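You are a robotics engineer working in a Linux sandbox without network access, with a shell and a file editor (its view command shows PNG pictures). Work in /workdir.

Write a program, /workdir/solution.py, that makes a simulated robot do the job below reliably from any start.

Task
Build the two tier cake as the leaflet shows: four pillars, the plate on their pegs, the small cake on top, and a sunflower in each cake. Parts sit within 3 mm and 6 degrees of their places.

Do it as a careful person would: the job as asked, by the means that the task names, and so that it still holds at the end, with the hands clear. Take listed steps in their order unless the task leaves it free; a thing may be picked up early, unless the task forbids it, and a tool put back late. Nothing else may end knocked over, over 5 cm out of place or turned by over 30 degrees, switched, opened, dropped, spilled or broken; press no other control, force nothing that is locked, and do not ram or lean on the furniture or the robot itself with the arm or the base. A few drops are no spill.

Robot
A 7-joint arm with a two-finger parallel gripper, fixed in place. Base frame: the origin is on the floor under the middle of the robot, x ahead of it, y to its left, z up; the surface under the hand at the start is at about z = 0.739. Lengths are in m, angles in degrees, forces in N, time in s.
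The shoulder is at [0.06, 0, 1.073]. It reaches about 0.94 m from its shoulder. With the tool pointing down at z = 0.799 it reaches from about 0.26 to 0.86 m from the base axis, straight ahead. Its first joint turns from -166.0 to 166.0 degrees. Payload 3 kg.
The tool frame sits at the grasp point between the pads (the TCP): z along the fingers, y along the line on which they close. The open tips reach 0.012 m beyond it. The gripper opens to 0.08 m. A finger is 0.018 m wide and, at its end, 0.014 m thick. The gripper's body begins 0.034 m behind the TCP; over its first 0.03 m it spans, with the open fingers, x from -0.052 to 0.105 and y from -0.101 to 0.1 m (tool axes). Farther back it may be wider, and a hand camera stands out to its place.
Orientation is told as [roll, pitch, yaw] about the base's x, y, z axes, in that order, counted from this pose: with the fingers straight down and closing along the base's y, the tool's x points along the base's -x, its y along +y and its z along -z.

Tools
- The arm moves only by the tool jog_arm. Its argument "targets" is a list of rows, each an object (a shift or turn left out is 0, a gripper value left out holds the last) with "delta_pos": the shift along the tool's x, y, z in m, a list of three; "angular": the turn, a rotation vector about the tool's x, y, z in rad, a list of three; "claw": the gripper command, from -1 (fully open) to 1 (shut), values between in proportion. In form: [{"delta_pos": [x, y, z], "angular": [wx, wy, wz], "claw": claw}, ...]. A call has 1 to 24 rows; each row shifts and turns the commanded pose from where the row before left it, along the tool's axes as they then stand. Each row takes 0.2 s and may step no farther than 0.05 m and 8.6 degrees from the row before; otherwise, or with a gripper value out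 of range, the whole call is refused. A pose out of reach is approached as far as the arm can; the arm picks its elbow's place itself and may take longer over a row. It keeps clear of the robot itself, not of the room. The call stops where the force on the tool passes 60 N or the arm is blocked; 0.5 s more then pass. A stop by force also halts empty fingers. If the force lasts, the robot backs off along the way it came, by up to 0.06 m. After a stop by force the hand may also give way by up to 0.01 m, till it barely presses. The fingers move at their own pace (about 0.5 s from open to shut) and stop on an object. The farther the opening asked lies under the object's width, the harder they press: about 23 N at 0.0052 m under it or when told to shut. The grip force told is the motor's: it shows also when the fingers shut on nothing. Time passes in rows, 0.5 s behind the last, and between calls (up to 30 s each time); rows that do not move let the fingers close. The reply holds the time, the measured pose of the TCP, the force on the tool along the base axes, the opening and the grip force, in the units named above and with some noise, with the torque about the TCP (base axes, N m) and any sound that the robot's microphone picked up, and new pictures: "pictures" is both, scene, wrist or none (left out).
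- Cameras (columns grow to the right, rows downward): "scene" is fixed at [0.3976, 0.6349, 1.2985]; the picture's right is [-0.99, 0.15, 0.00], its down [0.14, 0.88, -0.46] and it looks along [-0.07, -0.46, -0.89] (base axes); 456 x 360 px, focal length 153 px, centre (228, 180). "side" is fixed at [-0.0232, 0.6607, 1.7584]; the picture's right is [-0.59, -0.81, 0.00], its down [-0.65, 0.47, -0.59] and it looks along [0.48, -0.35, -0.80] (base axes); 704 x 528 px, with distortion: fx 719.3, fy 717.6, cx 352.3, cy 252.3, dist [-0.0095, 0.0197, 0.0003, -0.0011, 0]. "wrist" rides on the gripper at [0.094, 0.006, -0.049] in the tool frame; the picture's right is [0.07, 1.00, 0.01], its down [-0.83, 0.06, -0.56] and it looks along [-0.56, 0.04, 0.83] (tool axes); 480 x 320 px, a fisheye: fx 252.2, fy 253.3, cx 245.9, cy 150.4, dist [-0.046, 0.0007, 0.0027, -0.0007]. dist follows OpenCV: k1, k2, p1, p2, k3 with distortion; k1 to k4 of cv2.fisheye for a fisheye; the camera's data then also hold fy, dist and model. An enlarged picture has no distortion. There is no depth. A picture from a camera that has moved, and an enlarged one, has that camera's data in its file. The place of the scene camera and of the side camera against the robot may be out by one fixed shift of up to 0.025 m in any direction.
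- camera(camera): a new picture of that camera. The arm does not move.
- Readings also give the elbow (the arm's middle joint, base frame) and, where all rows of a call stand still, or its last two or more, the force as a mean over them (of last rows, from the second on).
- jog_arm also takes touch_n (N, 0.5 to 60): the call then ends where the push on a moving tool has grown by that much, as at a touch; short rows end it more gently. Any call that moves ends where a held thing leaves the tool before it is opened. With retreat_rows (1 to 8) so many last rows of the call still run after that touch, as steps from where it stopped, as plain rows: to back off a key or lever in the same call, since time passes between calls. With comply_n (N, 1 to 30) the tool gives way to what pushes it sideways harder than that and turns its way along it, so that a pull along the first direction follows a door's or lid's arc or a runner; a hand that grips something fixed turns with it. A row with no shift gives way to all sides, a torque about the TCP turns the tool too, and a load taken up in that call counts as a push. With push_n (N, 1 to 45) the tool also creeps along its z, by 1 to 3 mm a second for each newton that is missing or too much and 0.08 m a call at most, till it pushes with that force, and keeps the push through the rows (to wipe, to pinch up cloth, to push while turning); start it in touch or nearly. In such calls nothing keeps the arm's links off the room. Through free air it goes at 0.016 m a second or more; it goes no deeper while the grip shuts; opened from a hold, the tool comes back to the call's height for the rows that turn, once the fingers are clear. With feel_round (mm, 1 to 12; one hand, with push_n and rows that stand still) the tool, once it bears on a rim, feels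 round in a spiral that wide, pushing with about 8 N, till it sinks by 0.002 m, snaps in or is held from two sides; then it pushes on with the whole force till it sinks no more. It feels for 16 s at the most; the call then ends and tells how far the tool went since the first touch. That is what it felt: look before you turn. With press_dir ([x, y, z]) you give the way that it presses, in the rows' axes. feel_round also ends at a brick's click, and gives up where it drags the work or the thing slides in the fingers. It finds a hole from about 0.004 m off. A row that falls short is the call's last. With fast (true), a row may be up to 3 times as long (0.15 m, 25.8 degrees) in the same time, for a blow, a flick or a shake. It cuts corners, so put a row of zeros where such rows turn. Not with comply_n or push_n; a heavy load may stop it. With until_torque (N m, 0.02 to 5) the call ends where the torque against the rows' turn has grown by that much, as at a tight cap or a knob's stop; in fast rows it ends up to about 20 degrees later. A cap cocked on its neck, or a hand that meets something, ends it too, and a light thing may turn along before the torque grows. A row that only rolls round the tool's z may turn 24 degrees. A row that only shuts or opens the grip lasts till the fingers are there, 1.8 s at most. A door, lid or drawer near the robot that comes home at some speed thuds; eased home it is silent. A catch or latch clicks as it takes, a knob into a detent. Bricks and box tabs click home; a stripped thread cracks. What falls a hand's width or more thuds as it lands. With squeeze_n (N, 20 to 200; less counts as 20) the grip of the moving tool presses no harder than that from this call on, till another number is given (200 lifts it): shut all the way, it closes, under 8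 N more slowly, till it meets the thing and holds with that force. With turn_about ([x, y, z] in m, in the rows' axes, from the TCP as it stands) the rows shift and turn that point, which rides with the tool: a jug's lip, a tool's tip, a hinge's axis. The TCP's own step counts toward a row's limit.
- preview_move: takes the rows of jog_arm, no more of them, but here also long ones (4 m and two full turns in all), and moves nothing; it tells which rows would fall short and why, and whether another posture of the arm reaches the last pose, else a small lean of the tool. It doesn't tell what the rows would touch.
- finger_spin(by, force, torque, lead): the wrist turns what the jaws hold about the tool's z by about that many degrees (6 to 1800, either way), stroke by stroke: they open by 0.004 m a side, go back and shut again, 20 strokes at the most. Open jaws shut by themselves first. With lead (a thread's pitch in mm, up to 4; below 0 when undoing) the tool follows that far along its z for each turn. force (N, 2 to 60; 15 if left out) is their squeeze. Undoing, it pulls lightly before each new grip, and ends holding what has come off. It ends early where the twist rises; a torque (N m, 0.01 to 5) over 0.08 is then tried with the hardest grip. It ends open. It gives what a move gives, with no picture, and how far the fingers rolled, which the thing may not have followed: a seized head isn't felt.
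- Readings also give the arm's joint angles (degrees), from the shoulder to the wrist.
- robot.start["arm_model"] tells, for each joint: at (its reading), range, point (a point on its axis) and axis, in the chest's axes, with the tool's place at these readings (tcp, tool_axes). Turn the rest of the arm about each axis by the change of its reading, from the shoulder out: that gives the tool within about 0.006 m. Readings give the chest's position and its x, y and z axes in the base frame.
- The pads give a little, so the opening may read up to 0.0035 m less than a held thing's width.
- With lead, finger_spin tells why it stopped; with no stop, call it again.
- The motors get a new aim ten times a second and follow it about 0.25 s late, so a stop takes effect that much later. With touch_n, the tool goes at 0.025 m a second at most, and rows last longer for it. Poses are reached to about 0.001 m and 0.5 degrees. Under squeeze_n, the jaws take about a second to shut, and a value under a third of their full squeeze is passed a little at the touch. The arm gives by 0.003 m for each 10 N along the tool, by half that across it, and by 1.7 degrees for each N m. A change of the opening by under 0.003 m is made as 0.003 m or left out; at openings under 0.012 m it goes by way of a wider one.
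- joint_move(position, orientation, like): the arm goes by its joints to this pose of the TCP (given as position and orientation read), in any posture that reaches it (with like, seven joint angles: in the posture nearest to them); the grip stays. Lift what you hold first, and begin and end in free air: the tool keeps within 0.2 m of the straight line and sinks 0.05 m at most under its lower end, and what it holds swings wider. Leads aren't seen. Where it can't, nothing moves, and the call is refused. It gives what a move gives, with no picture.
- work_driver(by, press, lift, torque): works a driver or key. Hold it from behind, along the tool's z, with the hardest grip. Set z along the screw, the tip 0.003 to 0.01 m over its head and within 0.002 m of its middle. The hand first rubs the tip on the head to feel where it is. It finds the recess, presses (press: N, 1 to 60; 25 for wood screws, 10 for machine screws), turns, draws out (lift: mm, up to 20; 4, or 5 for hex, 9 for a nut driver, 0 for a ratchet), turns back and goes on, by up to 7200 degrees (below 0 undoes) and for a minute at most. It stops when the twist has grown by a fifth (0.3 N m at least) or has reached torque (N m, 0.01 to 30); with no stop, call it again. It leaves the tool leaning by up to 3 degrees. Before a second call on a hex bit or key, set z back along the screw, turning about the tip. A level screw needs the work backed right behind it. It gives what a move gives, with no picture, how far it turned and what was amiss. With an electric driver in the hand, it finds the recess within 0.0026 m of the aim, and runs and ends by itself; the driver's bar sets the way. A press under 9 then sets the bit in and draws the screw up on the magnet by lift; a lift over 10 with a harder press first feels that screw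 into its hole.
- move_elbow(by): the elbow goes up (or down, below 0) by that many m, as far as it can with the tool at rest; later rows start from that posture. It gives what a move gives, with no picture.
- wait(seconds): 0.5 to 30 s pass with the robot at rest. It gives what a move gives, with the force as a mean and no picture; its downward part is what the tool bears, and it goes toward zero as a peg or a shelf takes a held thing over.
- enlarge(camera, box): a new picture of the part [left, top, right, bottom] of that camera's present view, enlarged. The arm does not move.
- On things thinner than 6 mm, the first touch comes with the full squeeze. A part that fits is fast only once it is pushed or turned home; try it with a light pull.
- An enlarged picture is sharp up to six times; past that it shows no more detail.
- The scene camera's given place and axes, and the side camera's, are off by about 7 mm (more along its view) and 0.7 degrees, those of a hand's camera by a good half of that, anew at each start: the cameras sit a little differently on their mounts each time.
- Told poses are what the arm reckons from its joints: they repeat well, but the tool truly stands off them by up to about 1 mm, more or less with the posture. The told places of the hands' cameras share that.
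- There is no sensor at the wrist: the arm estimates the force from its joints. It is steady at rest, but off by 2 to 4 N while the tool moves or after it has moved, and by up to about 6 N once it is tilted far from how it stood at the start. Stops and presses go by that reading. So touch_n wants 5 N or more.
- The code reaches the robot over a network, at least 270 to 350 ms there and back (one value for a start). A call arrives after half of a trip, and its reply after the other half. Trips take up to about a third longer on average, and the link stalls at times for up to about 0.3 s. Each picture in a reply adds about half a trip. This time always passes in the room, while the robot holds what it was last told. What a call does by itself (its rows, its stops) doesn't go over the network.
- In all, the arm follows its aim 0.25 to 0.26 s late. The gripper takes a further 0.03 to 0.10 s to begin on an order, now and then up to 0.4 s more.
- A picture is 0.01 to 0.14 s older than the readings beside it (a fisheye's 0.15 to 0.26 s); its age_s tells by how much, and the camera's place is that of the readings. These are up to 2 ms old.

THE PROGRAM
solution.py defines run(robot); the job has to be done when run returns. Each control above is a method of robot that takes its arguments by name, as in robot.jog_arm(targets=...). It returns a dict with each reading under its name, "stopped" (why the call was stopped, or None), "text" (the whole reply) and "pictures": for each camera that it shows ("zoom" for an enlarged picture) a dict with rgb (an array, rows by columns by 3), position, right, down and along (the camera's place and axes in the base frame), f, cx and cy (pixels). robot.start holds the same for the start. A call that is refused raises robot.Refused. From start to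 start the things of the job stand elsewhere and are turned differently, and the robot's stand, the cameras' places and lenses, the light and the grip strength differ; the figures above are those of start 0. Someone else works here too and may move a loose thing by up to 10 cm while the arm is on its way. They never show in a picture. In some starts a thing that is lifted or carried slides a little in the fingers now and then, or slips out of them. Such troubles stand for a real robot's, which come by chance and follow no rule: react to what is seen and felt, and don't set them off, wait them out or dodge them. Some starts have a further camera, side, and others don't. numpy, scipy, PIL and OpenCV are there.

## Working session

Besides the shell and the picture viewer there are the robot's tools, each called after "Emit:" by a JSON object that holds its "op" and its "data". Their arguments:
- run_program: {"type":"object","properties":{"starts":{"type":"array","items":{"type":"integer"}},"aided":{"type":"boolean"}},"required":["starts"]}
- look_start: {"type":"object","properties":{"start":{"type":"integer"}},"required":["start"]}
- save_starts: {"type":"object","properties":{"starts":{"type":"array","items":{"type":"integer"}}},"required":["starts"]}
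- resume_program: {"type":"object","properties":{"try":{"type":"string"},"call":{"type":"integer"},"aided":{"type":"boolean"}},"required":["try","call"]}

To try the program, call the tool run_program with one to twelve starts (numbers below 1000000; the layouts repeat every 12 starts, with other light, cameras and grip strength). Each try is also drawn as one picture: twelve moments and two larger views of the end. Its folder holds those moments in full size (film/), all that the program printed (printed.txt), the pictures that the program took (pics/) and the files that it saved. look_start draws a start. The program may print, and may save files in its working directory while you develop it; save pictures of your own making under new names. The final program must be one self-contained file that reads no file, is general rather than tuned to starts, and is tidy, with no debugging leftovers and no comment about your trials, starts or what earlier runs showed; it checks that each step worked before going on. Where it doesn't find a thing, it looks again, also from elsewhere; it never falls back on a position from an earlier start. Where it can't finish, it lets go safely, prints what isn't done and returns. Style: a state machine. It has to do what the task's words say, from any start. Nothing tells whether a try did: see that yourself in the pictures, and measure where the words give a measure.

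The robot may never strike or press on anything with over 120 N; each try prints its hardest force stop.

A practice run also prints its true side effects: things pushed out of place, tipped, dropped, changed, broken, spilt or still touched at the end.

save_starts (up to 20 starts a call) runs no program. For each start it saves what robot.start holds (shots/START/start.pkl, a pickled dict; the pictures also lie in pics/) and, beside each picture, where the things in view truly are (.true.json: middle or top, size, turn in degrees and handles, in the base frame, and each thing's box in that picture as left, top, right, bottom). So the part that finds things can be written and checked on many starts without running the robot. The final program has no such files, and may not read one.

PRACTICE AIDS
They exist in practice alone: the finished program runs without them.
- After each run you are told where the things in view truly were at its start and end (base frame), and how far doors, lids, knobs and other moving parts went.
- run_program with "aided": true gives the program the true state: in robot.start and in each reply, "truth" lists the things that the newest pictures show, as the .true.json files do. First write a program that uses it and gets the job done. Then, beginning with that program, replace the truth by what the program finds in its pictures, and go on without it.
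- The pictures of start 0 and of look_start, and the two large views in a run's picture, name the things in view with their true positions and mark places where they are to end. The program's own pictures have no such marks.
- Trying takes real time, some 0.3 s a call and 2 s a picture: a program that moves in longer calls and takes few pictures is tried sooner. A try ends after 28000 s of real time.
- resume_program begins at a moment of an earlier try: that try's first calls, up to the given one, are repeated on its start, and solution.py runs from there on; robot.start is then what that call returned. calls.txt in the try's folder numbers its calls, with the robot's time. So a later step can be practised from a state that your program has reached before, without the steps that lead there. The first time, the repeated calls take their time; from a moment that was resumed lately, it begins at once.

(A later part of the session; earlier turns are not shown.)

View /tmp/a.png

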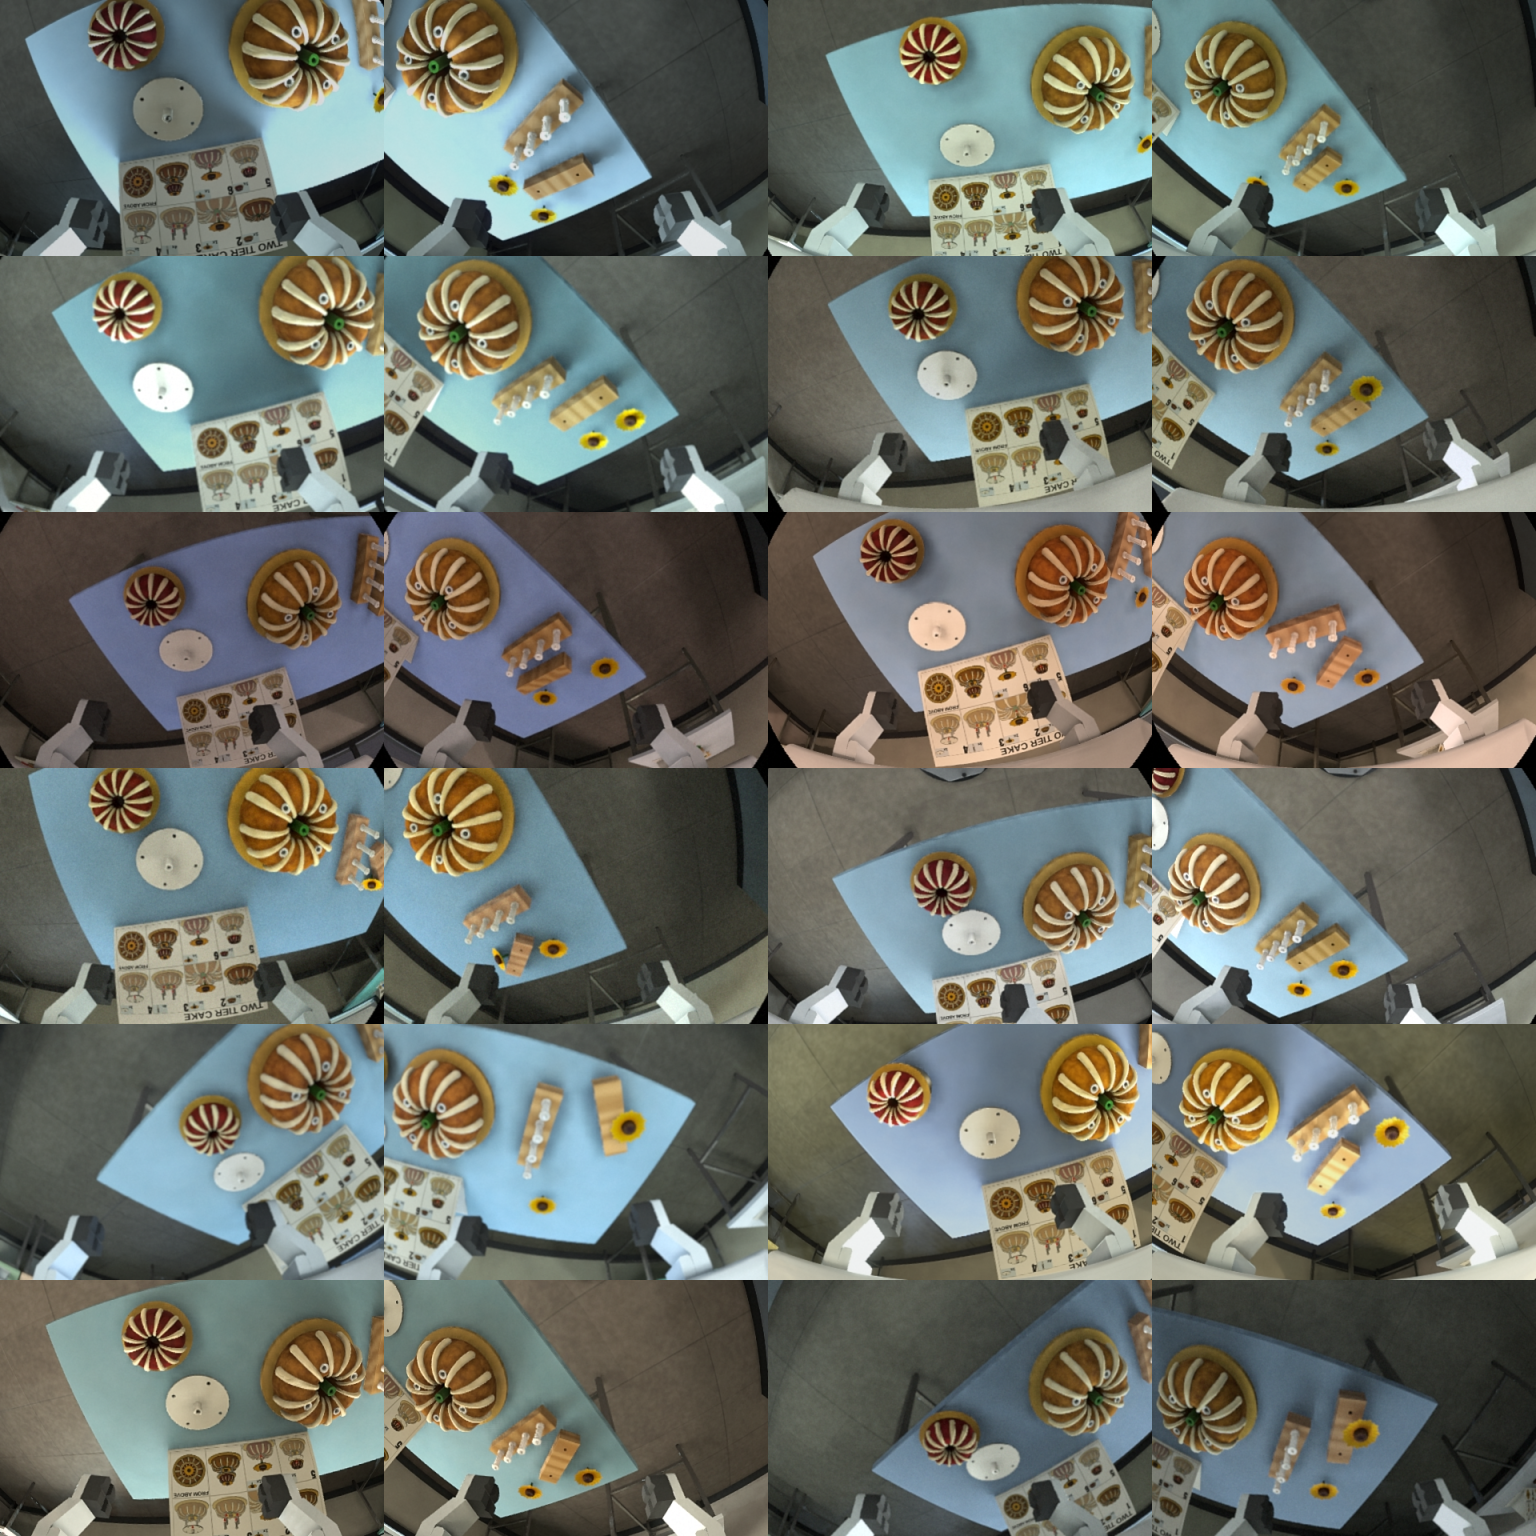

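```bash
cd /workdir && wc -l src/*.py && cat src/01_base.py src/02_shapes.py
```

```text
  118 src/01_base.py
  116 src/02_shapes.py
  217 src/03_sight.py
  130 src/04_find.py
  172 src/05_arm.py
  128 src/06_plan.py
  404 src/07_job.py
 1285 total
"""Builds the two tier cake: sunflower, four pillars, plate, small cake, sunflower.

Everything is measured with the wrist camera. A sweep over the table finds the things roughly by
their colours; their outlines, fitted in enlarged pictures, then give their poses on the table, in
the hand and on the cake. The state machine at the end of the file (class Job) takes each part
through FIND, PICK, CARRY, INSERT, RELEASE and VERIFY, and goes back wherever a check fails.
"""
from contextlib import suppress
from dataclasses import dataclass, replace
from itertools import product

import cv2
import numpy as np
from scipy import ndimage
from scipy.spatial.transform import Rotation

# ------------------------------------------------------------------------------------- geometry

MM = 0.001
DEG = np.pi / 180
X, Y, UP = np.eye(3)
FINGERS_DOWN = np.diag([-1.0, 1.0, -1.0])
SHOULDER = np.array([0.06, 0.0, 1.073])


class Trouble(Exception):
    """A step did not go as it should."""


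def rotation(vector):
    return Rotation.from_rotvec(vector).as_matrix()


def rotation_vector(matrix):
    return Rotation.from_matrix(matrix).as_rotvec()


def yaw(angle):
    c, s = np.cos(angle), np.sin(angle)
    return np.array([[c, -s, 0.0], [s, c, 0.0], [0.0, 0.0, 1.0]])


def norm(vectors):
    return np.linalg.norm(vectors, axis=-1)


def unit(vectors):
    return vectors / (norm(vectors)[..., None] + 1e-12)


def swing(a, b):
    """The shortest turn from direction a to direction b, as a rotation vector."""
    normal = np.cross(a, b)
    return unit(normal) * np.arctan2(norm(normal), a @ b)


def wrap(angle, period=2 * np.pi):
    return (angle + period / 2) % period - period / 2


def bearing(point):
    return np.arctan2(point[1], point[0] - SHOULDER[0])


def reach(point):
    return norm((point - SHOULDER)[:2])


def polar(angle, radius, z):
    return np.array([SHOULDER[0] + radius * np.cos(angle), radius * np.sin(angle), z])


def circle(count, start=0.0):
    angles = start + np.arange(count) * 2 * np.pi / count
    return np.stack([np.cos(angles), np.sin(angles), np.zeros(count)], axis=1)


def lattice(low, high, step=np.inf):
    """Points that fill a box; its corners alone when no step is given."""
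    axes = [np.linspace(a, b, 2 + int(abs(b - a) / step)) for a, b in zip(low, high)]
    return np.stack(np.meshgrid(*axes), axis=-1).reshape(-1, 3)


class Pose:
    """A place p and the axes R of a frame."""

    def __init__(self, p=(0, 0, 0), R=None):
        self.p = np.array(p, float)
        self.R = np.eye(3) if R is None else R

    def __matmul__(self, other):
        return Pose(self.outward(other.p), self.R @ other.R)

    def inverse(self):
        return Pose(-self.p @ self.R, self.R.T)

    def outward(self, points):
        return points @ self.R.T + self.p

    def inward(self, points):
        return (points - self.p) @ self.R

    def shifted(self, by):
        return Pose(self.p + by, self.R)

    @property
    def axis(self):
        return self.R[:, 2]

    @property
    def tilt(self):
        return np.arccos(np.clip(self.R[2, 2], -1, 1))

    @property
    def heading(self):
        return np.arctan2(self.R[1, 0] - self.R[0, 1], self.R[0, 0] + self.R[1, 1])


# --------------------------------------------------------------------------------------- shapes
# Sizes are those of the nominal kit, in mm; the scale of the kit at hand is measured.

TINTS = {
    "white": lambda r, g, b: 2 * np.minimum(r, b) - np.maximum(r, b),
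    "dark": lambda r, g, b: -(r + g) / 2,
    "green": lambda r, g, b: 1.5 * g - r,
    "yellow": lambda r, g, b: 1.5 * g - b,
    "warm": lambda r, g, b: r - b,
    "red": lambda r, g, b: r - 1.5 * g,
}


@dataclass(frozen=True, eq=False)
class Turned:
    """A solid of revolution that has more of a tint than what lies behind it."""
    profile: tuple               # (radius, height) from the foot up; a single pair is a disc
    tint: str
    shown: tuple = (-999, 999)   # the heights between which its outline counts
    rough: float = 0.0           # how far the true outline strays from the smooth one
    at: Pose = Pose()            # its pose within the thing, in nominal metres

    def corners(self):
        first, last = self.profile[0][1], self.profile[-1][1]
        return np.array([(0, first), *self.profile, (0, last + 1e-3)]).T * MM

    def hull(self):
        return self.at.outward(np.vstack([(r + self.rough) * circle(24) + z * UP
                                          for r, z in self.profile]) * MM)

    def outline(self, eye):
        """Points of the silhouette seen from the eye, and their outward normals."""
        eye = self.at.inward(eye)
        r, z = self.corners()
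        lengths = np.hypot(np.diff(r), np.diff(z))
        out, up = np.diff(z) / lengths, -np.diff(r) / lengths
        pieces = []
        for k in range(1, len(r) - 1):
            ring = circle(int(24 + r[k] / (0.4 * MM)))
            points = r[k] * ring + z[k] * UP
            below, above = out[k - 1] * ring + up[k - 1] * UP, out[k] * ring + up[k] * UP
            rim = ((eye - points) * below).sum(1) * ((eye - points) * above).sum(1) < 0
            across = ring if len(self.profile) == 1 else below + above
            pieces.append((points[rim], np.cross(UP, ring)[rim], across[rim]))
        for k in np.flatnonzero(out > 0.01):
            graze = (r[k] - up[k] * (eye[2] - z[k]) / out[k]) / (norm(eye[:2]) + 1e-9)
            for side in (-1, 1) if abs(graze) < 1 else ():
                way = yaw(np.arctan2(eye[1], eye[0]) + side * np.arccos(graze)) @ X
                a, b = r[k] * way + z[k] * UP, r[k + 1] * way + z[k + 1] * UP
                points = np.linspace(a, b, 3 + int(lengths[k] / (1.5 * MM)))[1:-1]
                pieces.append(np.broadcast_arrays(points, b - a, out[k] * way + up[k] * UP))
        points, along, across = (np.vstack(column) for column in zip(*pieces))
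        normals = unit(np.cross(points - eye, along))
        normals *= np.sign((normals * across).sum(1))[:, None]
        depths = np.linspace(-1, 1, 60)[:, None, None] * np.hypot(r.max(), np.ptp(z))
        rays = points + 0.5 * MM * normals + depths * unit(points - eye)
        covered = (norm(rays[..., :2]) < np.interp(rays[..., 2], z, r, 0, 0)).any(0)
        keep = ~covered & (points[:, 2] > self.shown[0] * MM) & (points[:, 2] < self.shown[1] * MM)
        return self.at.outward(points[keep]), normals[keep] @ self.at.R.T


@dataclass(frozen=True, eq=False)
class Petals(Turned):
    """A ring of eleven pointed petals; the profile runs from a petal's shoulders to its tip."""
    half_width: float = 0.0

    def outline(self, eye):
        (base, low), (tip, high) = self.profile
        ends = np.array([[(base, side * self.half_width, low), (tip, 0, high)] @ yaw(k * 2 * np.pi / 11)
                         for k in range(11) for side in (-1, 1)]) * MM
        shoulders, tips = self.at.outward(np.repeat(ends, 6, axis=0)).swapaxes(0, 1)
        points = shoulders + np.tile(np.linspace(0, 0.85, 6), len(ends))[:, None] * (tips - shoulders)
        normals = unit(np.cross(points - eye, tips - shoulders))
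        return points, normals * np.sign((normals * (tips - tips.mean(0))).sum(1))[:, None]


def placed(shape, pose):
    return tuple(replace(solid, at=pose @ solid.at) for solid in shape)


PEG_CIRCLE = 63 * MM * circle(4)


def four(shape):
    return sum((placed(shape, Pose(point)) for point in PEG_CIRCLE), ())


TUBE = (Turned(((11.6, -14), (11.6, -0.3)), "green", shown=(-13, 1)),)
SOCKET = (Turned(((10.1, -3), (10.1, 0)), "white", shown=(-0.5, 1)), Turned(((5, -2),), "dark"))
LARGE_CAKE = TUBE + four(SOCKET)
HEART = (Turned(((17.1, 36.7), (17.1, 46.4), (15.6, 49.3), (12, 50.2), (2, 51.3)), "dark"),)
ROUND_FLOWER = HEART + (Turned(((40.7, 41),), "yellow", rough=3.5),)
FLOWER_SHAPE = HEART + (
    Petals(((40.25, 41.05), (45.15, 42.05)), "yellow", half_width=5),
    Petals(((38.85, 41), (41.75, 41.45)), "yellow", half_width=3.6, at=Pose(R=yaw(np.pi))))
WHOLE_PILLAR = (Turned(((3, 0), (4.5, 2), (4.5, 32.4), (10.1, 32.4), (10.1, 35.6), (7.7, 40.5),
                        (7.7, 84), (10.1, 87.5), (10.1, 91.3), (3.7, 91.3), (3.7, 96), (2.8, 97.6)),
                       "white"),)
PILLAR_SHAPE = (replace(WHOLE_PILLAR[0], shown=(33, 99)),)
PLATE_RIM = (Turned(((78.4, 0.5), (78.4, 6)), "white"),)
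PLATE_SHAPE = PLATE_RIM + four((Turned(((4.25, 6),), "dark"),)) + (Turned(((3.9, 35),), "dark"),)
SMALL_CAKE_SHAPE = (Turned(((72.7, 0), (72.7, 2.7), (61, 2.7), (63, 25), (55, 45), (36, 56)), "warm",
                           shown=(-1, 2.8)),
                    Turned(((57.3, 2.8), (58.8, 12), (57.5, 22), (54.7, 32), (48.5, 40)), "red",
                           shown=(0, 14), rough=1))
LARGE_CAKE_BODY = Turned(((138, -95), (122, -76), (118, -56), (112, -37), (100, -18), (75, 0)), "warm")
LARGE_CAKE_HEIGHT = 95.3 * MM


def finger_hulls(gap):
    """The tip and the shank of either finger, in the tool frame."""
    tip = lattice((-10, -1, -10), (10, 16, 13))
    shank = np.vstack([lattice((-10, 7, -9), (10, 17, -9)), lattice((-13, 14, -36), (13, 40, -36))])
    return [(part * MM + gap / 2 * Y) * (1, side, 1) for side in (-1, 1) for part in (tip, shank)]
```

```bash
cd /workdir && cat src/03_sight.py src/04_find.py
```

```text
# ---------------------------------------------------------------------------------- outline fits

class View:
    """A picture of the wrist camera, with the pose from which it was taken."""

    def __init__(self, picture, mount, bracket):
        axes = np.array([picture["right"], picture["down"], picture["along"]], float).T
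        self.told = Pose(picture["position"], Rotation.from_matrix(axes).as_matrix())
        self.pose = self.told @ mount
        self.tool = self.told @ bracket.inverse()
        self.lens = Lens(picture)
        self.rgb = np.asarray(picture["rgb"], np.float32)
        self.free = np.zeros(self.rgb.shape[:2], np.uint8)
        self.free[3:-3, 3:-3] = 1
        self.squash = 0.0   # by what share a soft thing in the hand shows narrower than it is
        self.cache = {}

    def pixels(self, points):
        squashed = points - self.squash * self.tool.inward(points)[..., 1:2] * self.tool.R[:, 1]
        return self.lens.pixels(self.pose.inward(squashed))

    def screen(self, hull):
        """Leaves out what a convex body hides."""
        ahead = hull[unit(self.pose.inward(hull))[:, 2] > 0.1]
        if len(ahead) > 2:
            cv2.fillConvexPoly(self.free, cv2.convexHull(self.pixels(ahead).astype(np.int32)), 0)

    def at(self, image, pixels):
        rows, columns = self.free.shape
        whole = np.rint(pixels).astype(int)
        return image[whole[..., 1].clip(0, rows - 1), whole[..., 0].clip(0, columns - 1)]

    def tint(self, name):
        if name not in self.cache:
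            smooth = cv2.GaussianBlur(self.rgb, (0, 0), 0.8)
            self.cache[name] = TINTS[name](*np.moveaxis(np.log(smooth + 40), 2, 0))
        return self.cache[name]

    def slopes(self, name, blur):
        """The height of the tint's steps along the columns and the rows."""
        if (name, blur) not in self.cache:
            down, right = np.gradient(cv2.GaussianBlur(self.tint(name), (0, 0), blur))
            self.cache[name, blur] = np.dstack([right, down]) * (2.5 * blur * self.free[..., None])
        return self.cache[name, blur]


class Lens:
    def __init__(self, picture):
        self.focal = np.array([picture["f"], picture.get("fy") or picture["f"]], float)
        self.centre = np.array([picture["cx"], picture["cy"]]) - 0.5
        self.fisheye = picture["dist"] if picture.get("model") == "fisheye" else None
        self.size = np.array(np.shape(picture["rgb"])[1::-1])

    def pixels(self, points):
        if self.fisheye is None:
            return self.centre + self.focal * points[..., :2] / np.maximum(points[..., 2:], 1e-3)
        angle = np.minimum(np.arctan2(norm(points[..., :2]), points[..., 2]), 1.4)
        bent = angle * np.polyval([*self.fisheye[::-1], 1], angle ** 2)
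        return self.centre + self.focal * unit(points[..., :2]) * bent[..., None]


class Trace:
    """The outline of one solid as it should show in one view."""
    CONTRAST = 0.12

    def __init__(self, solid, pose, scale, view):
        points, normals = solid.outline(pose.inward(view.pose.p) / scale)
        self.solid, self.view = solid, view
        self.points, self.normals = pose.outward(points * scale), normals @ pose.R.T
        self.pixels = view.pixels(self.points)
        self.per_mm = view.pixels(self.points + MM * self.normals) - self.pixels

    def votes(self, shifts, blur):
        """How much of the outline meets an edge, for each shift in the picture."""
        blur = max(1, round(blur * (1 + self.solid.rough / 2)))
        slopes = self.view.at(self.view.slopes(self.solid.tint, blur), self.pixels[::2] + shifts[:, None])
        normals = unit(self.per_mm[::2])
        across = -(slopes * normals).sum(2)
        along = slopes[..., 0] * normals[:, 1] - slopes[..., 1] * normals[:, 0]
        return np.tanh(np.maximum(across - abs(along), 0) / (3 * self.CONTRAST)).sum(1)

    def find_edges(self, shift, window):
        """Notes how far outside each visible point the edge lies (mm), and how sure it is."""
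        seen = self.view.at(self.view.free, self.pixels + shift) > 0
        self.points, self.normals = self.points[seen], self.normals[seen]
        self.pixels, self.per_mm = self.pixels[seen], self.per_mm[seen]
        self.misses = self.sure = np.zeros(0)
        if not seen.any():
            return self
        step = 0.5 / norm(self.per_mm).mean()
        half = int((window + self.solid.rough) / step) + 2
        offsets = np.arange(-half - 8, half + 9) * step
        probes = (self.pixels + shift)[:, None] + self.per_mm[:, None] * offsets[:, None]
        tints = ndimage.map_coordinates(self.view.tint(self.solid.tint),
                                        [probes[..., 1], probes[..., 0]], order=1, mode="nearest")
        fall = -10 * ndimage.gaussian_filter1d(tints, 2.5, order=1)[:, 7:-7]
        rows, peak = np.arange(len(fall)), fall[:, 1:-1].argmax(1) + 1
        before, top, after = fall[rows, peak - 1], fall[rows, peak], fall[rows, peak + 1]
        between = np.clip(0.5 * (after - before) / (2 * top - before - after + 1e-9), -1, 1)
        self.misses = (peak - 1 - half + between) * step + self.per_mm @ shift / norm(self.per_mm) ** 2
        self.sure = np.clip(top / self.CONTRAST - 0.3, 0, 1) * (top >= np.maximum(before, after))
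        return self

    def jacobian(self, frame):
        """How far (mm) the points move outward as the thing shifts (mm) and turns (degrees)."""
        normals = self.normals @ frame.R
        return np.hstack([normals, np.cross(frame.inward(self.points), normals) * DEG / MM])


def nudged(pose, frame, step):
    """The pose after a shift (mm) and turn (degrees) in the given frame."""
    return frame @ Pose(step[:3] * MM, rotation(step[3:6] * DEG)) @ frame.inverse() @ pose


def best_shift(shape, pose, scale, view, within):
    """The shift in the picture, up to so many mm, at which the outline fits best, and its score."""
    per_mm = view.lens.focal[0] * MM / max(view.pose.inward(pose.p)[2], 0.05)
    step = max(0.8, within / 14)
    offsets = np.arange(-(within // step), within // step + 1) * step * per_mm
    shifts = np.stack(np.meshgrid(offsets, offsets), axis=-1).reshape(-1, 2)
    traces = [Trace(solid, pose, scale, view) for solid in shape]
    votes = sum(trace.votes(shifts, 0.7 * step * per_mm) for trace in traces)
    return shifts[votes.argmax()], 2 * votes.max() / sum(len(trace.points) + 1 for trace in traces)


def robust_step(traces, jacobian, drift, spread, window):
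    """One least squares step that ignores stray edges; each kind of outline may show a bit fat."""
    profiles = list(dict.fromkeys(trace.solid.profile for trace in traces))
    kinds = np.concatenate([np.full(len(t.misses), profiles.index(t.solid.profile)) for t in traces])
    rough = np.concatenate([np.full(len(t.misses), t.solid.rough) for t in traces])
    misses = np.concatenate([trace.misses for trace in traces])
    weights = np.concatenate([trace.sure for trace in traces]) / (0.4 + 0.4 * rough) ** 2
    rows = np.hstack([jacobian, np.eye(len(profiles))[kinds]])
    stiffness = np.r_[spread, np.full(len(profiles), 0.15)] ** -2.0
    pull = stiffness * np.r_[drift, np.zeros(len(profiles))]
    trust = 1.0
    for softness in (2, 1, 0.5, 0.3, 0.2, 0.2, 0.2, 0.2):
        weighted = rows.T * (weights * trust)
        step = np.linalg.solve(weighted @ rows + np.diag(stiffness), weighted @ misses - pull)
        trust = 1 / (1 + ((misses - rows @ step) / (softness * window + rough)) ** 2)
    return step[:len(drift)]


@dataclass
class Fit:
    pose: Pose
    quality: float   # the share of the visible outline that lies on an edge
    traces: list

    @property
    def error(self):
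        return np.minimum(abs(np.concatenate([[1.0]] + [trace.misses for trace in self.traces])), 0.6).mean()


def agreement(traces):
    hits = sum((t.sure * (abs(t.misses) < 0.6 + t.solid.rough)).sum() for t in traces)
    return hits / (sum(len(trace.misses) for trace in traces) + 5)


def fit(shape, scale, guesses, views, spread, within, frame=None):
    """Fits a shape to the views, starting from the most promising of the guessed poses.

    spread: how far the pose may lie off the guess (mm and degrees), in the axes of frame.
    within: how far (mm) to search for the outline in each view.
    Of several views each may slip a little, since the arm does not know its pose exactly.
    """
    starts = [(guess, [best_shift(shape, guess, scale, view, within) for view in views])
              for guess in guesses]
    starts.sort(key=lambda start: -sum(score for _, score in start[1]))
    spread = np.r_[spread, np.full(3 * len(views), 0.6 if len(views) > 1 else 0.01)]
    fits = []
    for pose, found in starts[:3]:
        shifts, drift = [shift for shift, _ in found], np.zeros(len(spread))
        pivot = frame or Pose(pose.p)
        for window in (2.5, 2.0, 1.5, 1.0, 0.8, None):
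            traces = [Trace(solid, pose.shifted(slip * MM), scale, view).find_edges(shift, window or 2.0)
                      for view, shift, slip in zip(views, shifts, drift[6:].reshape(-1, 3)) for solid in shape]
            if window:
                jacobian = np.vstack([np.c_[t.jacobian(pivot), np.kron([t.view is v for v in views], t.normals)]
                                      for t in traces])
                step = robust_step(traces, jacobian, drift, spread, window)
                pose, drift, shifts = nudged(pose, pivot, step), drift + step, np.zeros((len(views), 2))
        fits.append(Fit(pose, agreement(traces), traces))
    return max(fits, key=lambda one: one.quality)


def calibrate(views, cake, scale, mount):
    """Finds the large cake's pose, the kit's scale and the camera's error on its bracket together."""
    shifts = [best_shift(LARGE_CAKE, cake, scale, view, 10)[0] for view in views]
    spread = [50, 50, 15, 0.1, 0.1, 20, 3, 3, 7, 0.5, 0.5, 0.5, 4]
    for window in (3.0, 2.5, 2.0, 1.5, 1.0, 0.8, 0.8):
        traces = [Trace(solid, cake, scale, view).find_edges(shift, window)
                  for view, shift in zip(views, shifts) for solid in LARGE_CAKE]
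        pivot = Pose(cake.p)
        jacobian = np.vstack([np.c_[t.jacobian(pivot), -t.jacobian(t.view.pose),
                                    ((t.points - cake.p) * t.normals).sum(1) / MM / 100] for t in traces])
        drift = np.r_[0, 0, 0, swing(UP, cake.axis) / DEG,
                      mount.p / MM, rotation_vector(mount.R) / DEG, 100 * (scale - 1)]
        step = robust_step(traces, jacobian, drift, spread, window)
        cake, mount = nudged(cake, pivot, step), mount @ nudged(Pose(), Pose(), step[6:])
        scale, shifts = scale * (1 + step[12] / 100), np.zeros((len(views), 2))
        for view in views:
            view.pose = view.told @ mount
    traces = [Trace(solid, cake, scale, view).find_edges(np.zeros(2), 2.0)
              for view in views for solid in LARGE_CAKE]
    return Fit(cake, agreement(traces), traces), scale, mount


def turned_to_marks(pose, scale, views, tint, count, rings):
    """The pose, turned about its axis so that x points at one of so many evenly spaced marks."""
    samples = 720 // count
    points = pose.outward(np.array([r * circle(count * samples) + z * UP for r, z in rings]) * MM * scale)
    tints = np.array([view.at(view.tint(tint), view.pixels(points)) for view in views])
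    folded = ndimage.gaussian_filter1d(tints.reshape(-1, samples).mean(0), 7, mode="wrap")
    return pose @ Pose(R=yaw(2 * np.pi * folded.argmax() / (count * samples)))


# -------------------------------------------------------------------------------- rough finding

def ramp(value, low, high):
    return np.clip((value - low) / (high - low), 0, 1)


def colour_maps(view):
    """How much each pixel looks like the stuff that the things are made of, from 0 to 1."""
    r, g, b = np.moveaxis(cv2.GaussianBlur(view.rgb, (0, 0), 0.6), 2, 0)
    warm = (r - b) / (r + b + 20)
    white = view.tint("white")
    ridge = white - cv2.morphologyEx(white, cv2.MORPH_OPEN,
                                     cv2.getStructuringElement(cv2.MORPH_ELLIPSE, (23, 23)))
    return {
        "sponge": ramp(warm, 0.3, 0.42) * ramp(g / (r + 5), 0.4, 0.5),
        "velvet": ramp((r - g) / (r + g + 20), 0.2, 0.3) * ramp((r + b - 2 * g) / (r + 20), 0.1, 0.25),
        "petal": ramp((g - 2 * b) / (g + 20), 0.1, 0.4) * ramp(g, 60, 90) * ramp(r - g, -10, 5),
        "stick": ramp(ridge, 0.05, 0.5) * ramp(warm, 0.16, 0.07),
        "wood": ramp(warm, 0.1, 0.18),
        "paper": ramp(r, 85, 110) * ramp(warm, -0.08, -0.03),
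        "white": white,
    }


class Chart:
    """Top views of the table, made from a sweep of plain pictures, and the things that they show."""
    CELL = 3 * MM
    CORNER = np.array([-0.36, -0.93])
    SIZE = (460, 620)

    def __init__(self, views, table, scale):
        self.views, self.table, self.scale = views, table, scale
        self.maps = [colour_maps(view) for view in views]
        self.xy = self.CORNER + np.moveaxis(np.indices(self.SIZE), 0, 2) * self.CELL
        self.fixtures = np.full(self.SIZE, table)   # how high the blocks and the leaflet stand

    def cells(self, points):
        cells = np.rint((points[:, :2] - self.CORNER) / self.CELL).astype(np.int32)
        return cells.clip(0, np.array(self.SIZE, np.int32) - 1)

    def within(self, point, radius):
        return norm(self.xy - point[:2]) < radius

    def layers(self, stuff, height):
        """For each view, what it shows at that height over the table, and where it sees at all."""
        points = np.dstack([self.xy, np.full(self.SIZE, self.table + height)])
        for view, maps in zip(self.views, self.maps):
            pixels = view.pixels(points).astype(np.float32)
            seen = cv2.remap(view.free, pixels, None, cv2.INTER_NEAREST)
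            yield (cv2.remap(maps[stuff], pixels, None, cv2.INTER_LINEAR),
                   seen * ramp(norm(points - view.pose.p), 0.95, 0.6))

    @staticmethod
    def merged(layers):
        values, weights = (np.array(column) for column in zip(*layers))
        return ((values * weights).sum(0) / (weights.sum(0) + 0.3)).astype(np.float32)

    def level(self, stuff, height):
        return self.merged(self.layers(stuff, height))

    def ring_mean(self, image, inner, outer):
        half = int(outer * self.scale / self.CELL)
        radii = norm(np.indices((2 * half + 1,) * 2).T - half) * self.CELL / self.scale
        ring = (radii >= inner) & (radii <= outer)
        return cv2.filter2D(image, -1, ring / ring.sum())

    def peaks(self, scores, least, apart, most):
        """The best places in {height: score}, the best first."""
        heights, stack = list(scores), np.array(list(scores.values()))
        best, found = stack.max(0) * self.within(SHOULDER, 0.96), []
        while best.max() > least and len(found) < most:
            row, column = np.unravel_index(best.argmax(), self.SIZE)
            found.append(np.r_[self.xy[row, column], self.table + heights[stack[:, row, column].argmax()]])
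            best[self.within(found[-1], apart)] = 0
        return found

    def blobs(self, stuff, heights, ring, around):
        levels = {height: self.level(stuff, height) for height in heights}
        return {height: self.ring_mean(level, *ring) - self.ring_mean(level, *around)
                for height, level in levels.items()}

    def large_cakes(self):
        return self.peaks(self.blobs("sponge", [0.05], (0, 0.125), (0.15, 0.17)), 0.25, 0.2, 1)

    def small_cakes(self):
        scores = self.blobs("velvet", [0.03, 0.06], (0, 0.056), (0.062, 0.075))
        return [Pose(point - 0.03 * UP) for point in self.peaks(scores, 0.06, 0.1, 2)]

    def flowers(self, allowed):
        scores = self.blobs("petal", [0.03, 0.042, 0.08], (0.018, 0.04), (0.046, 0.06))
        scores = {height: score * allowed for height, score in scores.items()}
        points = self.peaks(scores, 0.1, 0.07, 3)
        return [Pose(point - 0.042 * UP) for point in sorted(points[:2], key=reach) + points[2:]]

    def plates(self):
        layers = []
        for white, seen in self.layers("white", 0.005):
            steps = []
            for way in circle(24)[:, :2] * self.scale / self.CELL:
                inside, rim, outside = (np.roll(white, np.rint(-way * radius).astype(int), (0, 1))
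                                        for radius in (0.045, 0.072, 0.085))
                steps.append(ramp(np.minimum(inside, rim) - outside, 0.03, 0.2))
            layers.append((np.mean(steps, axis=0), ndimage.minimum_filter(seen, 40)))
        return [Pose(point) for point in self.peaks({0: self.merged(layers)}, 0.5, 0.1, 2)]

    def pillars(self, allowed):
        levels = [self.level("stick", height * self.scale) for height in (0.05, 0.07, 0.09)]
        score = np.min([self.ring_mean(level, 0, 0.007) for level in levels], axis=0)
        score = (score - self.ring_mean(score, 0.016, 0.024)) * allowed
        return [Pose(point) for point in self.peaks({0.006: score}, 0.25, 0.035, 6)]

    def loose_parts(self, cake):
        """Rough poses of the flowers, pillars, plate and small cake; also charts the fixtures."""
        plates, small_cakes = self.plates(), self.small_cakes()
        known = self.within(cake, 0.145 * self.scale)
        for part in plates[:1] + small_cakes[:1]:
            known |= self.within(part.p, 0.085 * self.scale)
        covered = ndimage.grey_closing(self.level("paper", 0.0) > 0.5, 9) & ~known
        core = ndimage.distance_transform_edt(covered) * self.CELL > 0.085
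        leaflet = covered & (ndimage.distance_transform_edt(~core) * self.CELL < 0.125) & core.any()
        allowed = ~known & ~leaflet
        flowers = self.flowers(allowed)
        for part in flowers:
            known |= self.within(part.p, 0.05)
        blocks = ndimage.grey_opening((self.level("wood", 0.04) > 0.5) & ~known, 3)
        slope = 3 * ndimage.distance_transform_edt(leaflet) * self.CELL
        self.fixtures = self.table + np.maximum(np.minimum(slope, 0.27), 0.045 * blocks)
        return flowers, self.pillars(allowed), plates, small_cakes
```

```bash
cd /workdir && cat src/05_arm.py src/06_plan.py
```

```text
# ---------------------------------------------------------------------------------- arm and eye

def stance(pose):
    """A tool pose as bearing, reach, height, lean (two values) and twist of the wrist."""
    attitude = yaw(-bearing(pose.p)) @ pose.R @ FINGERS_DOWN
    lean = swing(UP, attitude[:, 2])
    twist = Pose(R=rotation(-lean) @ attitude).heading
    return np.r_[bearing(pose.p), reach(pose.p), pose.p[2], lean[:2], wrap(twist - 45 * DEG) + 45 * DEG]


def from_stance(angle, radius, z, lean_x=0.0, lean_y=0.0, twist=0.0):
    return Pose(polar(angle, radius, z),
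                yaw(angle) @ rotation([lean_x, lean_y, 0]) @ yaw(twist) @ FINGERS_DOWN)


def stretch(pose):
    """How far the wrist is from the shoulder; the arm is straight at 0.719 m."""
    shoulder = pose.inward(SHOULDER)
    return np.hypot(shoulder[2] + 0.207, norm(shoulder[:2]) - 0.088)


def route(start, goal, height, stride):
    """Poses, one a row, that lead up to a height, round the robot and down to the goal."""
    first, last = stance(start), stance(goal)
    raised = [np.r_[end[:2], max(height, end[2]), end[3:]] for end in (first, last)]
    for corner, end in zip(raised, (start, goal)):
        corner[1] -= max(0, stretch(from_stance(*corner)) - max(0.7, stretch(end)))
    stances = [first]
    for a, b in zip([first, *raised], [*raised, last]):
        change = b - a
        length = np.hypot(change[0] * max(a[1], b[1]), norm(change[1:3]))
        lean = max(norm(a[3:5]), norm(b[3:5]))
        turn = abs(change[0] + change[5]) + norm(change[3:5]) + abs(change[0]) * lean
        count = int(np.ceil(max(length, 0.31 * turn) / stride - 1e-6))
        stances += list(np.linspace(a, b, count + 1)[1:])
    eased = ndimage.uniform_filter1d(np.array(stances + [last] * 2), 3, axis=0, mode="nearest")
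    return [from_stance(*one) for one in eased]


def line(start, goal, step):
    turn = rotation_vector(start.R.T @ goal.R)
    count = int(max(norm(goal.p - start.p) / step, norm(turn) / (5 * DEG))) + 1
    return [Pose(start.p + share * (goal.p - start.p), start.R @ rotation(share * turn))
            for share in np.arange(1, count + 1) / count]


class Arm:
    ROW_TIME = 0.2
    PAD_GIVE = 0.13 * MM   # for each newton
    JAW_STEP = 3.2 * MM    # the jaws make no smaller move

    def __init__(self, robot):
        self.robot = robot
        self.note(robot.start)

    def note(self, reply):
        turned = Rotation.from_euler("xyz", reply["orientation"], degrees=True).as_matrix()
        self.pose = Pose(reply["position"], turned @ FINGERS_DOWN)
        self.force = np.array(reply["wrist_force"], float)
        self.gap, self.squeeze = reply["finger_gap"], reply["gripper_force"]
        self.joints = reply["joint angles"]
        return reply.get("stopped")

    def rows(self, path):
        steps = [a.inverse() @ b for a, b in zip([self.pose] + path, path)]
        return [{"delta_pos": step.p.tolist(), "angular": rotation_vector(step.R).tolist()}
                for step in steps]

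    def can_follow(self, path):
        thinned = path[::-(len(path) // 24 + 1)][::-1]
        try:
            return "fall short" not in self.robot.preview_move(targets=self.rows(thinned))["text"]
        except self.robot.Refused:
            return False

    def follow(self, path, **options):
        """Moves through the poses; returns why it was stopped, if it was."""
        for _ in range(6):
            rows = self.rows(path)
            stops = (self.note(self.robot.jog_arm(targets=rows[first:first + 24], **options))
                     for first in range(0, len(rows), 24))
            stopped = next(filter(None, stops), None)
            if not (stopped and "left the tool" in stopped and self.holds()):
                break
            nearest = np.argmin([norm(pose.outward(0.1 * X) - self.pose.outward(0.1 * X)) for pose in path])
            path = line(self.pose, path[nearest], 0.01) + path[nearest + 1:]
        return stopped

    def slide(self, goal, speed, **options):
        return self.follow(line(self.pose, goal, speed * self.ROW_TIME), **options)

    def settle(self, goal, point=np.zeros(3), within=0.3 * MM):
        """Nudges the sticking joints until a point that rides with the tool stands over its goal."""
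        for attempt in range(10):
            lack = goal.outward(point) - self.pose.outward(point)
            if norm(lack * (1, 1, 0.3)) < within * (1 + attempt / 8):
                break
            aim = self.pose.shifted(lack)
            self.follow([aim.shifted(1.5 * MM * UP), aim, aim, aim])

    def raise_elbow(self):
        """Brings back an elbow that has wandered off to one side; the tool stays where it is."""
        if abs(self.joints[2]) > 20:
            angles = Rotation.from_matrix(self.pose.R @ FINGERS_DOWN).as_euler("xyz", degrees=True)
            like = [min(bearing(self.pose.p) / DEG, 95), self.joints[1], 0, *self.joints[3:]]
            with suppress(self.robot.Refused):
                self.note(self.robot.joint_move(position=self.pose.p.tolist(), orientation=angles.tolist(),
                                                like=[float(angle) for angle in like]))

    def rest(self):
        """Stands still for a moment; returns the grip force."""
        self.note(self.robot.wait(seconds=0.5))
        return self.squeeze

    def set_gap(self, gap):
        rows = [{"claw": float(np.clip(1 - gap / 0.04, -1, 1))}] + [{"delta_pos": [0, 0, 0]}] * 2
        self.note(self.robot.jog_arm(targets=rows))

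    def close_on(self, gap, force):
        """Closes to that gap, and a step or two further if the thing is too soft to bear that force."""
        for steps_left in (2, 1, 0):
            self.set_gap(gap)
            lack = force - min(self.rest(), self.rest())
            if lack < 0.2 * force or not steps_left:
                break
            step = min(self.JAW_STEP, 0.85 * MM * lack)
            if step < self.JAW_STEP:
                self.set_gap(gap + self.JAW_STEP)
            gap -= step

    def holds(self):
        """Whether something still presses on the pads; a light grip may read as none for a moment."""
        for _ in range(2):
            if self.squeeze < 0.9:
                self.rest()
        return self.squeeze >= 0.9


class Eye:
    """The wrist camera."""

    def __init__(self, robot, arm):
        self.robot, self.arm = robot, arm
        view = View(robot.camera(camera="wrist")["pictures"]["wrist"], Pose(), Pose())
        self.lens = view.lens
        self.bracket = arm.pose.inverse() @ view.told   # where the camera is said to sit on the tool
        self.mount = Pose()                             # how it truly sits against that

    def pixels(self, tool, points):
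        return self.lens.pixels((tool @ self.bracket @ self.mount).inward(points))

    def look(self, points=None, margin=0.0):
        """A picture, enlarged to the given points and a margin (m) round them where they allow it."""
        self.arm.rest()
        box = None
        if points is not None:
            around = points[:, None] + margin * np.vstack([np.eye(3), -np.eye(3)])
            pixels = self.pixels(self.arm.pose, around.reshape(-1, 3)).clip(0, self.lens.size)
            side = max(int(np.ptp(pixels, axis=0).max()), 80)
            if side < self.lens.size[1]:
                corner = np.clip((pixels.min(0) + pixels.max(0) - side) // 2, 0, self.lens.size - side)
                box = [int(value) for value in (*corner, *(corner + side))]
        if box:
            picture = self.robot.enlarge(camera="wrist", box=box)["pictures"]["zoom"]
        else:
            picture = self.robot.camera(camera="wrist")["pictures"]["wrist"]
        view = View(picture, self.mount, self.bracket)
        for hull in finger_hulls(self.arm.gap):
            view.screen(view.tool.outward(hull))
        return view


# ------------------------------------------------------------------------------ parts and grips

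@dataclass(frozen=True, eq=False)
class Kind:
    """A kind of part, how to see it and how to hold it; sizes are nominal."""
    name: str
    shape: tuple
    round_shape: tuple    # for searching: it looks the same however it is turned about its axis
    height: float
    middle: float         # the height of what the chart shows of it
    tilts: tuple          # by about how many degrees it may lie tilted when it has fallen
    width: float          # where it is held
    slack: float          # how much wider the jaws open
    pinch: float          # how far under the width they are sent at first
    force: float          # with how much it is to be held
    tips: float           # how high the finger tips stand on the part
    press: float          # how far past its seat it is lowered; a squeezed ring won't pass its post
    aside: float = 0.0    # how far from its axis the grip is
    roll: float = 0.0     # by how much the outer finger of such a grip is rolled downward
    leans: tuple = (0,)   # by how many degrees the hand may lean against its axis
    marks: tuple = ()     # what tells its turn: tint, count, and the rings that they lie on
    turns: int = 24       # in how many ways round it may be seated
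    large: bool = False   # whether one picture tells how far off it is

    @property
    def soft(self):
        return self.force < 7

    def hull(self, pose, scale):
        return pose.outward(np.vstack([solid.hull() for solid in self.shape]) * scale)


FLOWER = Kind("sunflower", FLOWER_SHAPE, ROUND_FLOWER, height=51.3 * MM, middle=42 * MM, tilts=(23, 47, 68),
              width=34.2 * MM, slack=12 * MM, pinch=5.3 * MM, force=3.0, tips=42.5 * MM, press=-0.5 * MM,
              leans=(0, 12, 22, 30, 37, 44, 52, 60, 68), marks=("yellow", 11, ((42, 41.5), (43, 41.5))))
PILLAR = Kind("pillar", PILLAR_SHAPE, WHOLE_PILLAR, height=97.6 * MM, middle=62 * MM, tilts=(65, 90, 115),
              width=20 * MM, slack=14 * MM, pinch=5 * MM, force=12, tips=77 * MM, press=1.5 * MM,
              leans=(0, 20, 40, 55, 70, 90))
PLATE = Kind("plate", PLATE_SHAPE, PLATE_RIM, height=37.5 * MM, middle=5 * MM, tilts=(15, 30),
             width=20.5 * MM, slack=16 * MM, pinch=6 * MM, force=12, tips=17 * MM, press=1.5 * MM,
             leans=(0, 12, 22), marks=("dark", 4, ((62, 6), (64, 6))), turns=4, large=True)
SMALL_CAKE = Kind("small cake", SMALL_CAKE_SHAPE, SMALL_CAKE_SHAPE, height=56 * MM, middle=30 * MM,
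                  tilts=(15, 30), width=51 * MM, slack=8.4 * MM, pinch=2.9 * MM, force=6.0, tips=18 * MM,
                  press=-31.5 * MM, aside=36.8 * MM, roll=15 * DEG,
                  marks=("white", 12, ((30, 55), (38, 53), (46, 48))), turns=12, large=True)


@dataclass(frozen=True, eq=False)
class Step:
    """A step of the leaflet."""
    name: str
    kind: Kind
    seat: np.ndarray   # where the part's foot belongs, from the top of the large cake's tube
    depth: float       # how far it slides into or onto what takes it


LOWER_STEPS = (
    Step("sunflower in the large cake", FLOWER, -32.5 * MM * UP, 33 * MM),
    *(Step(f"{name} pillar", PILLAR, PEG_CIRCLE[k] - 32.4 * MM * UP, 33 * MM)
      for name, k in (("far", 0), ("left", 1), ("right", 3), ("near", 2))))
PLATE_STEP = Step("plate on the pillars", PLATE, 59 * MM * UP, 6.5 * MM)
CAKE_STEP = Step("small cake on the plate", SMALL_CAKE, 65 * MM * UP, 31.5 * MM)
STEPS = (*LOWER_STEPS, PLATE_STEP, CAKE_STEP, Step("sunflower in the small cake", FLOWER, 89 * MM * UP, 8 * MM))

HAND = np.vstack([lattice((-52, -101, -100), (38, 101, -34), 15),
                  lattice((38, -25, -85), (115, 35, -34), 15),
                  lattice((-50, -50, -290), (50, 50, -100), 30)]) * MM


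def grips(kind, part, scale, table):
    """The tool poses that hold a part, each with how far the hand leans against its axis."""
    fingers = np.vstack(finger_hulls(kind.width))
    if part.tilt > 70 * DEG:
        uphill = part.R.T @ UP
        headings = np.arctan2(uphill[1], uphill[0]) + np.array([0, np.pi])
    else:
        headings = np.arange(0, 360, 15) * DEG
    for lean, side in product(np.unique(np.outer(kind.leans, (-1, 1))) * DEG, (1, -1) if kind.aside else (0,)):
        attitude = rotation(lean * Y - side * kind.roll * X) @ FINGERS_DOWN
        if kind is PILLAR:
            grasp = (kind.tips * scale + 12 * MM) * UP
        else:
            corner = np.array([9 * np.sign(-lean), 0, 12]) * MM
            along = corner * (min(1, abs(lean) / (40 * DEG)), 0, 1)
            grasp = (-(attitude @ along)[0], side * kind.aside * scale, kind.tips * scale - (attitude @ corner)[2])
        for heading in headings:
            tool = part @ Pose(R=yaw(heading)) @ Pose(grasp, attitude)
            lowest = tool.outward(fingers)[:, 2].min()
            yield tool.shifted(max(0, table + 1 * MM - lowest) * UP), abs(lean)


def strain(tool):
    """How awkward a tool pose is for the arm."""
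    _, _, _, lean_x, lean_y, twist = stance(tool)
    if stretch(tool) > 0.7185 or abs(twist - 45 * DEG) > 150 * DEG:
        return np.inf
    return (6 * ramp(stretch(tool), 0.69, 0.7185) ** 2 + 0.2 * abs(twist) + lean_x ** 2 + 0.5 * lean_y ** 2
            + ramp(abs(twist - 45 * DEG), 135 * DEG, 150 * DEG))


class Terrain:
    """How high things stand over each cell of a chart."""
    MARGINS = (0.0, 0.009, 0.018, 0.03)

    def __init__(self, chart, hulls):
        self.chart = chart
        heights = chart.fixtures.copy()
        for hull in hulls:
            for z in np.linspace(hull[:, 2].min(), hull[:, 2].max(), 6)[:-1]:
                mask = np.zeros(chart.SIZE, np.uint8)
                cv2.fillConvexPoly(mask, cv2.convexHull(chart.cells(hull[hull[:, 2] >= z])[:, ::-1]), 1)
                heights[mask > 0] = np.maximum(heights[mask > 0], z + np.ptp(hull[:, 2]) / 5)
        self.grown = [ndimage.maximum_filter(heights, 1 + 2 * round(margin / chart.CELL))
                      for margin in self.MARGINS]

    def room(self, points):
        """About how far the points keep from everything, up to the widest margin."""
        cells = tuple(self.chart.cells(points).T)
        over = [points[:, 2] - heights[cells] for heights in self.grown]
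        return min(self.MARGINS[-1], *(np.maximum(gap, margin).min()
                                       for gap, margin in zip(over, (-np.inf, *self.MARGINS))))

    def crowding(self, tool, gap):
        hand = self.room(tool.outward(HAND))
        fingers = self.room(tool.outward(np.vstack(finger_hulls(gap))))
        return 10 * (1 - hand / self.MARGINS[-1]) ** 2 + 3 * ramp(fingers, 0, -0.03)
```

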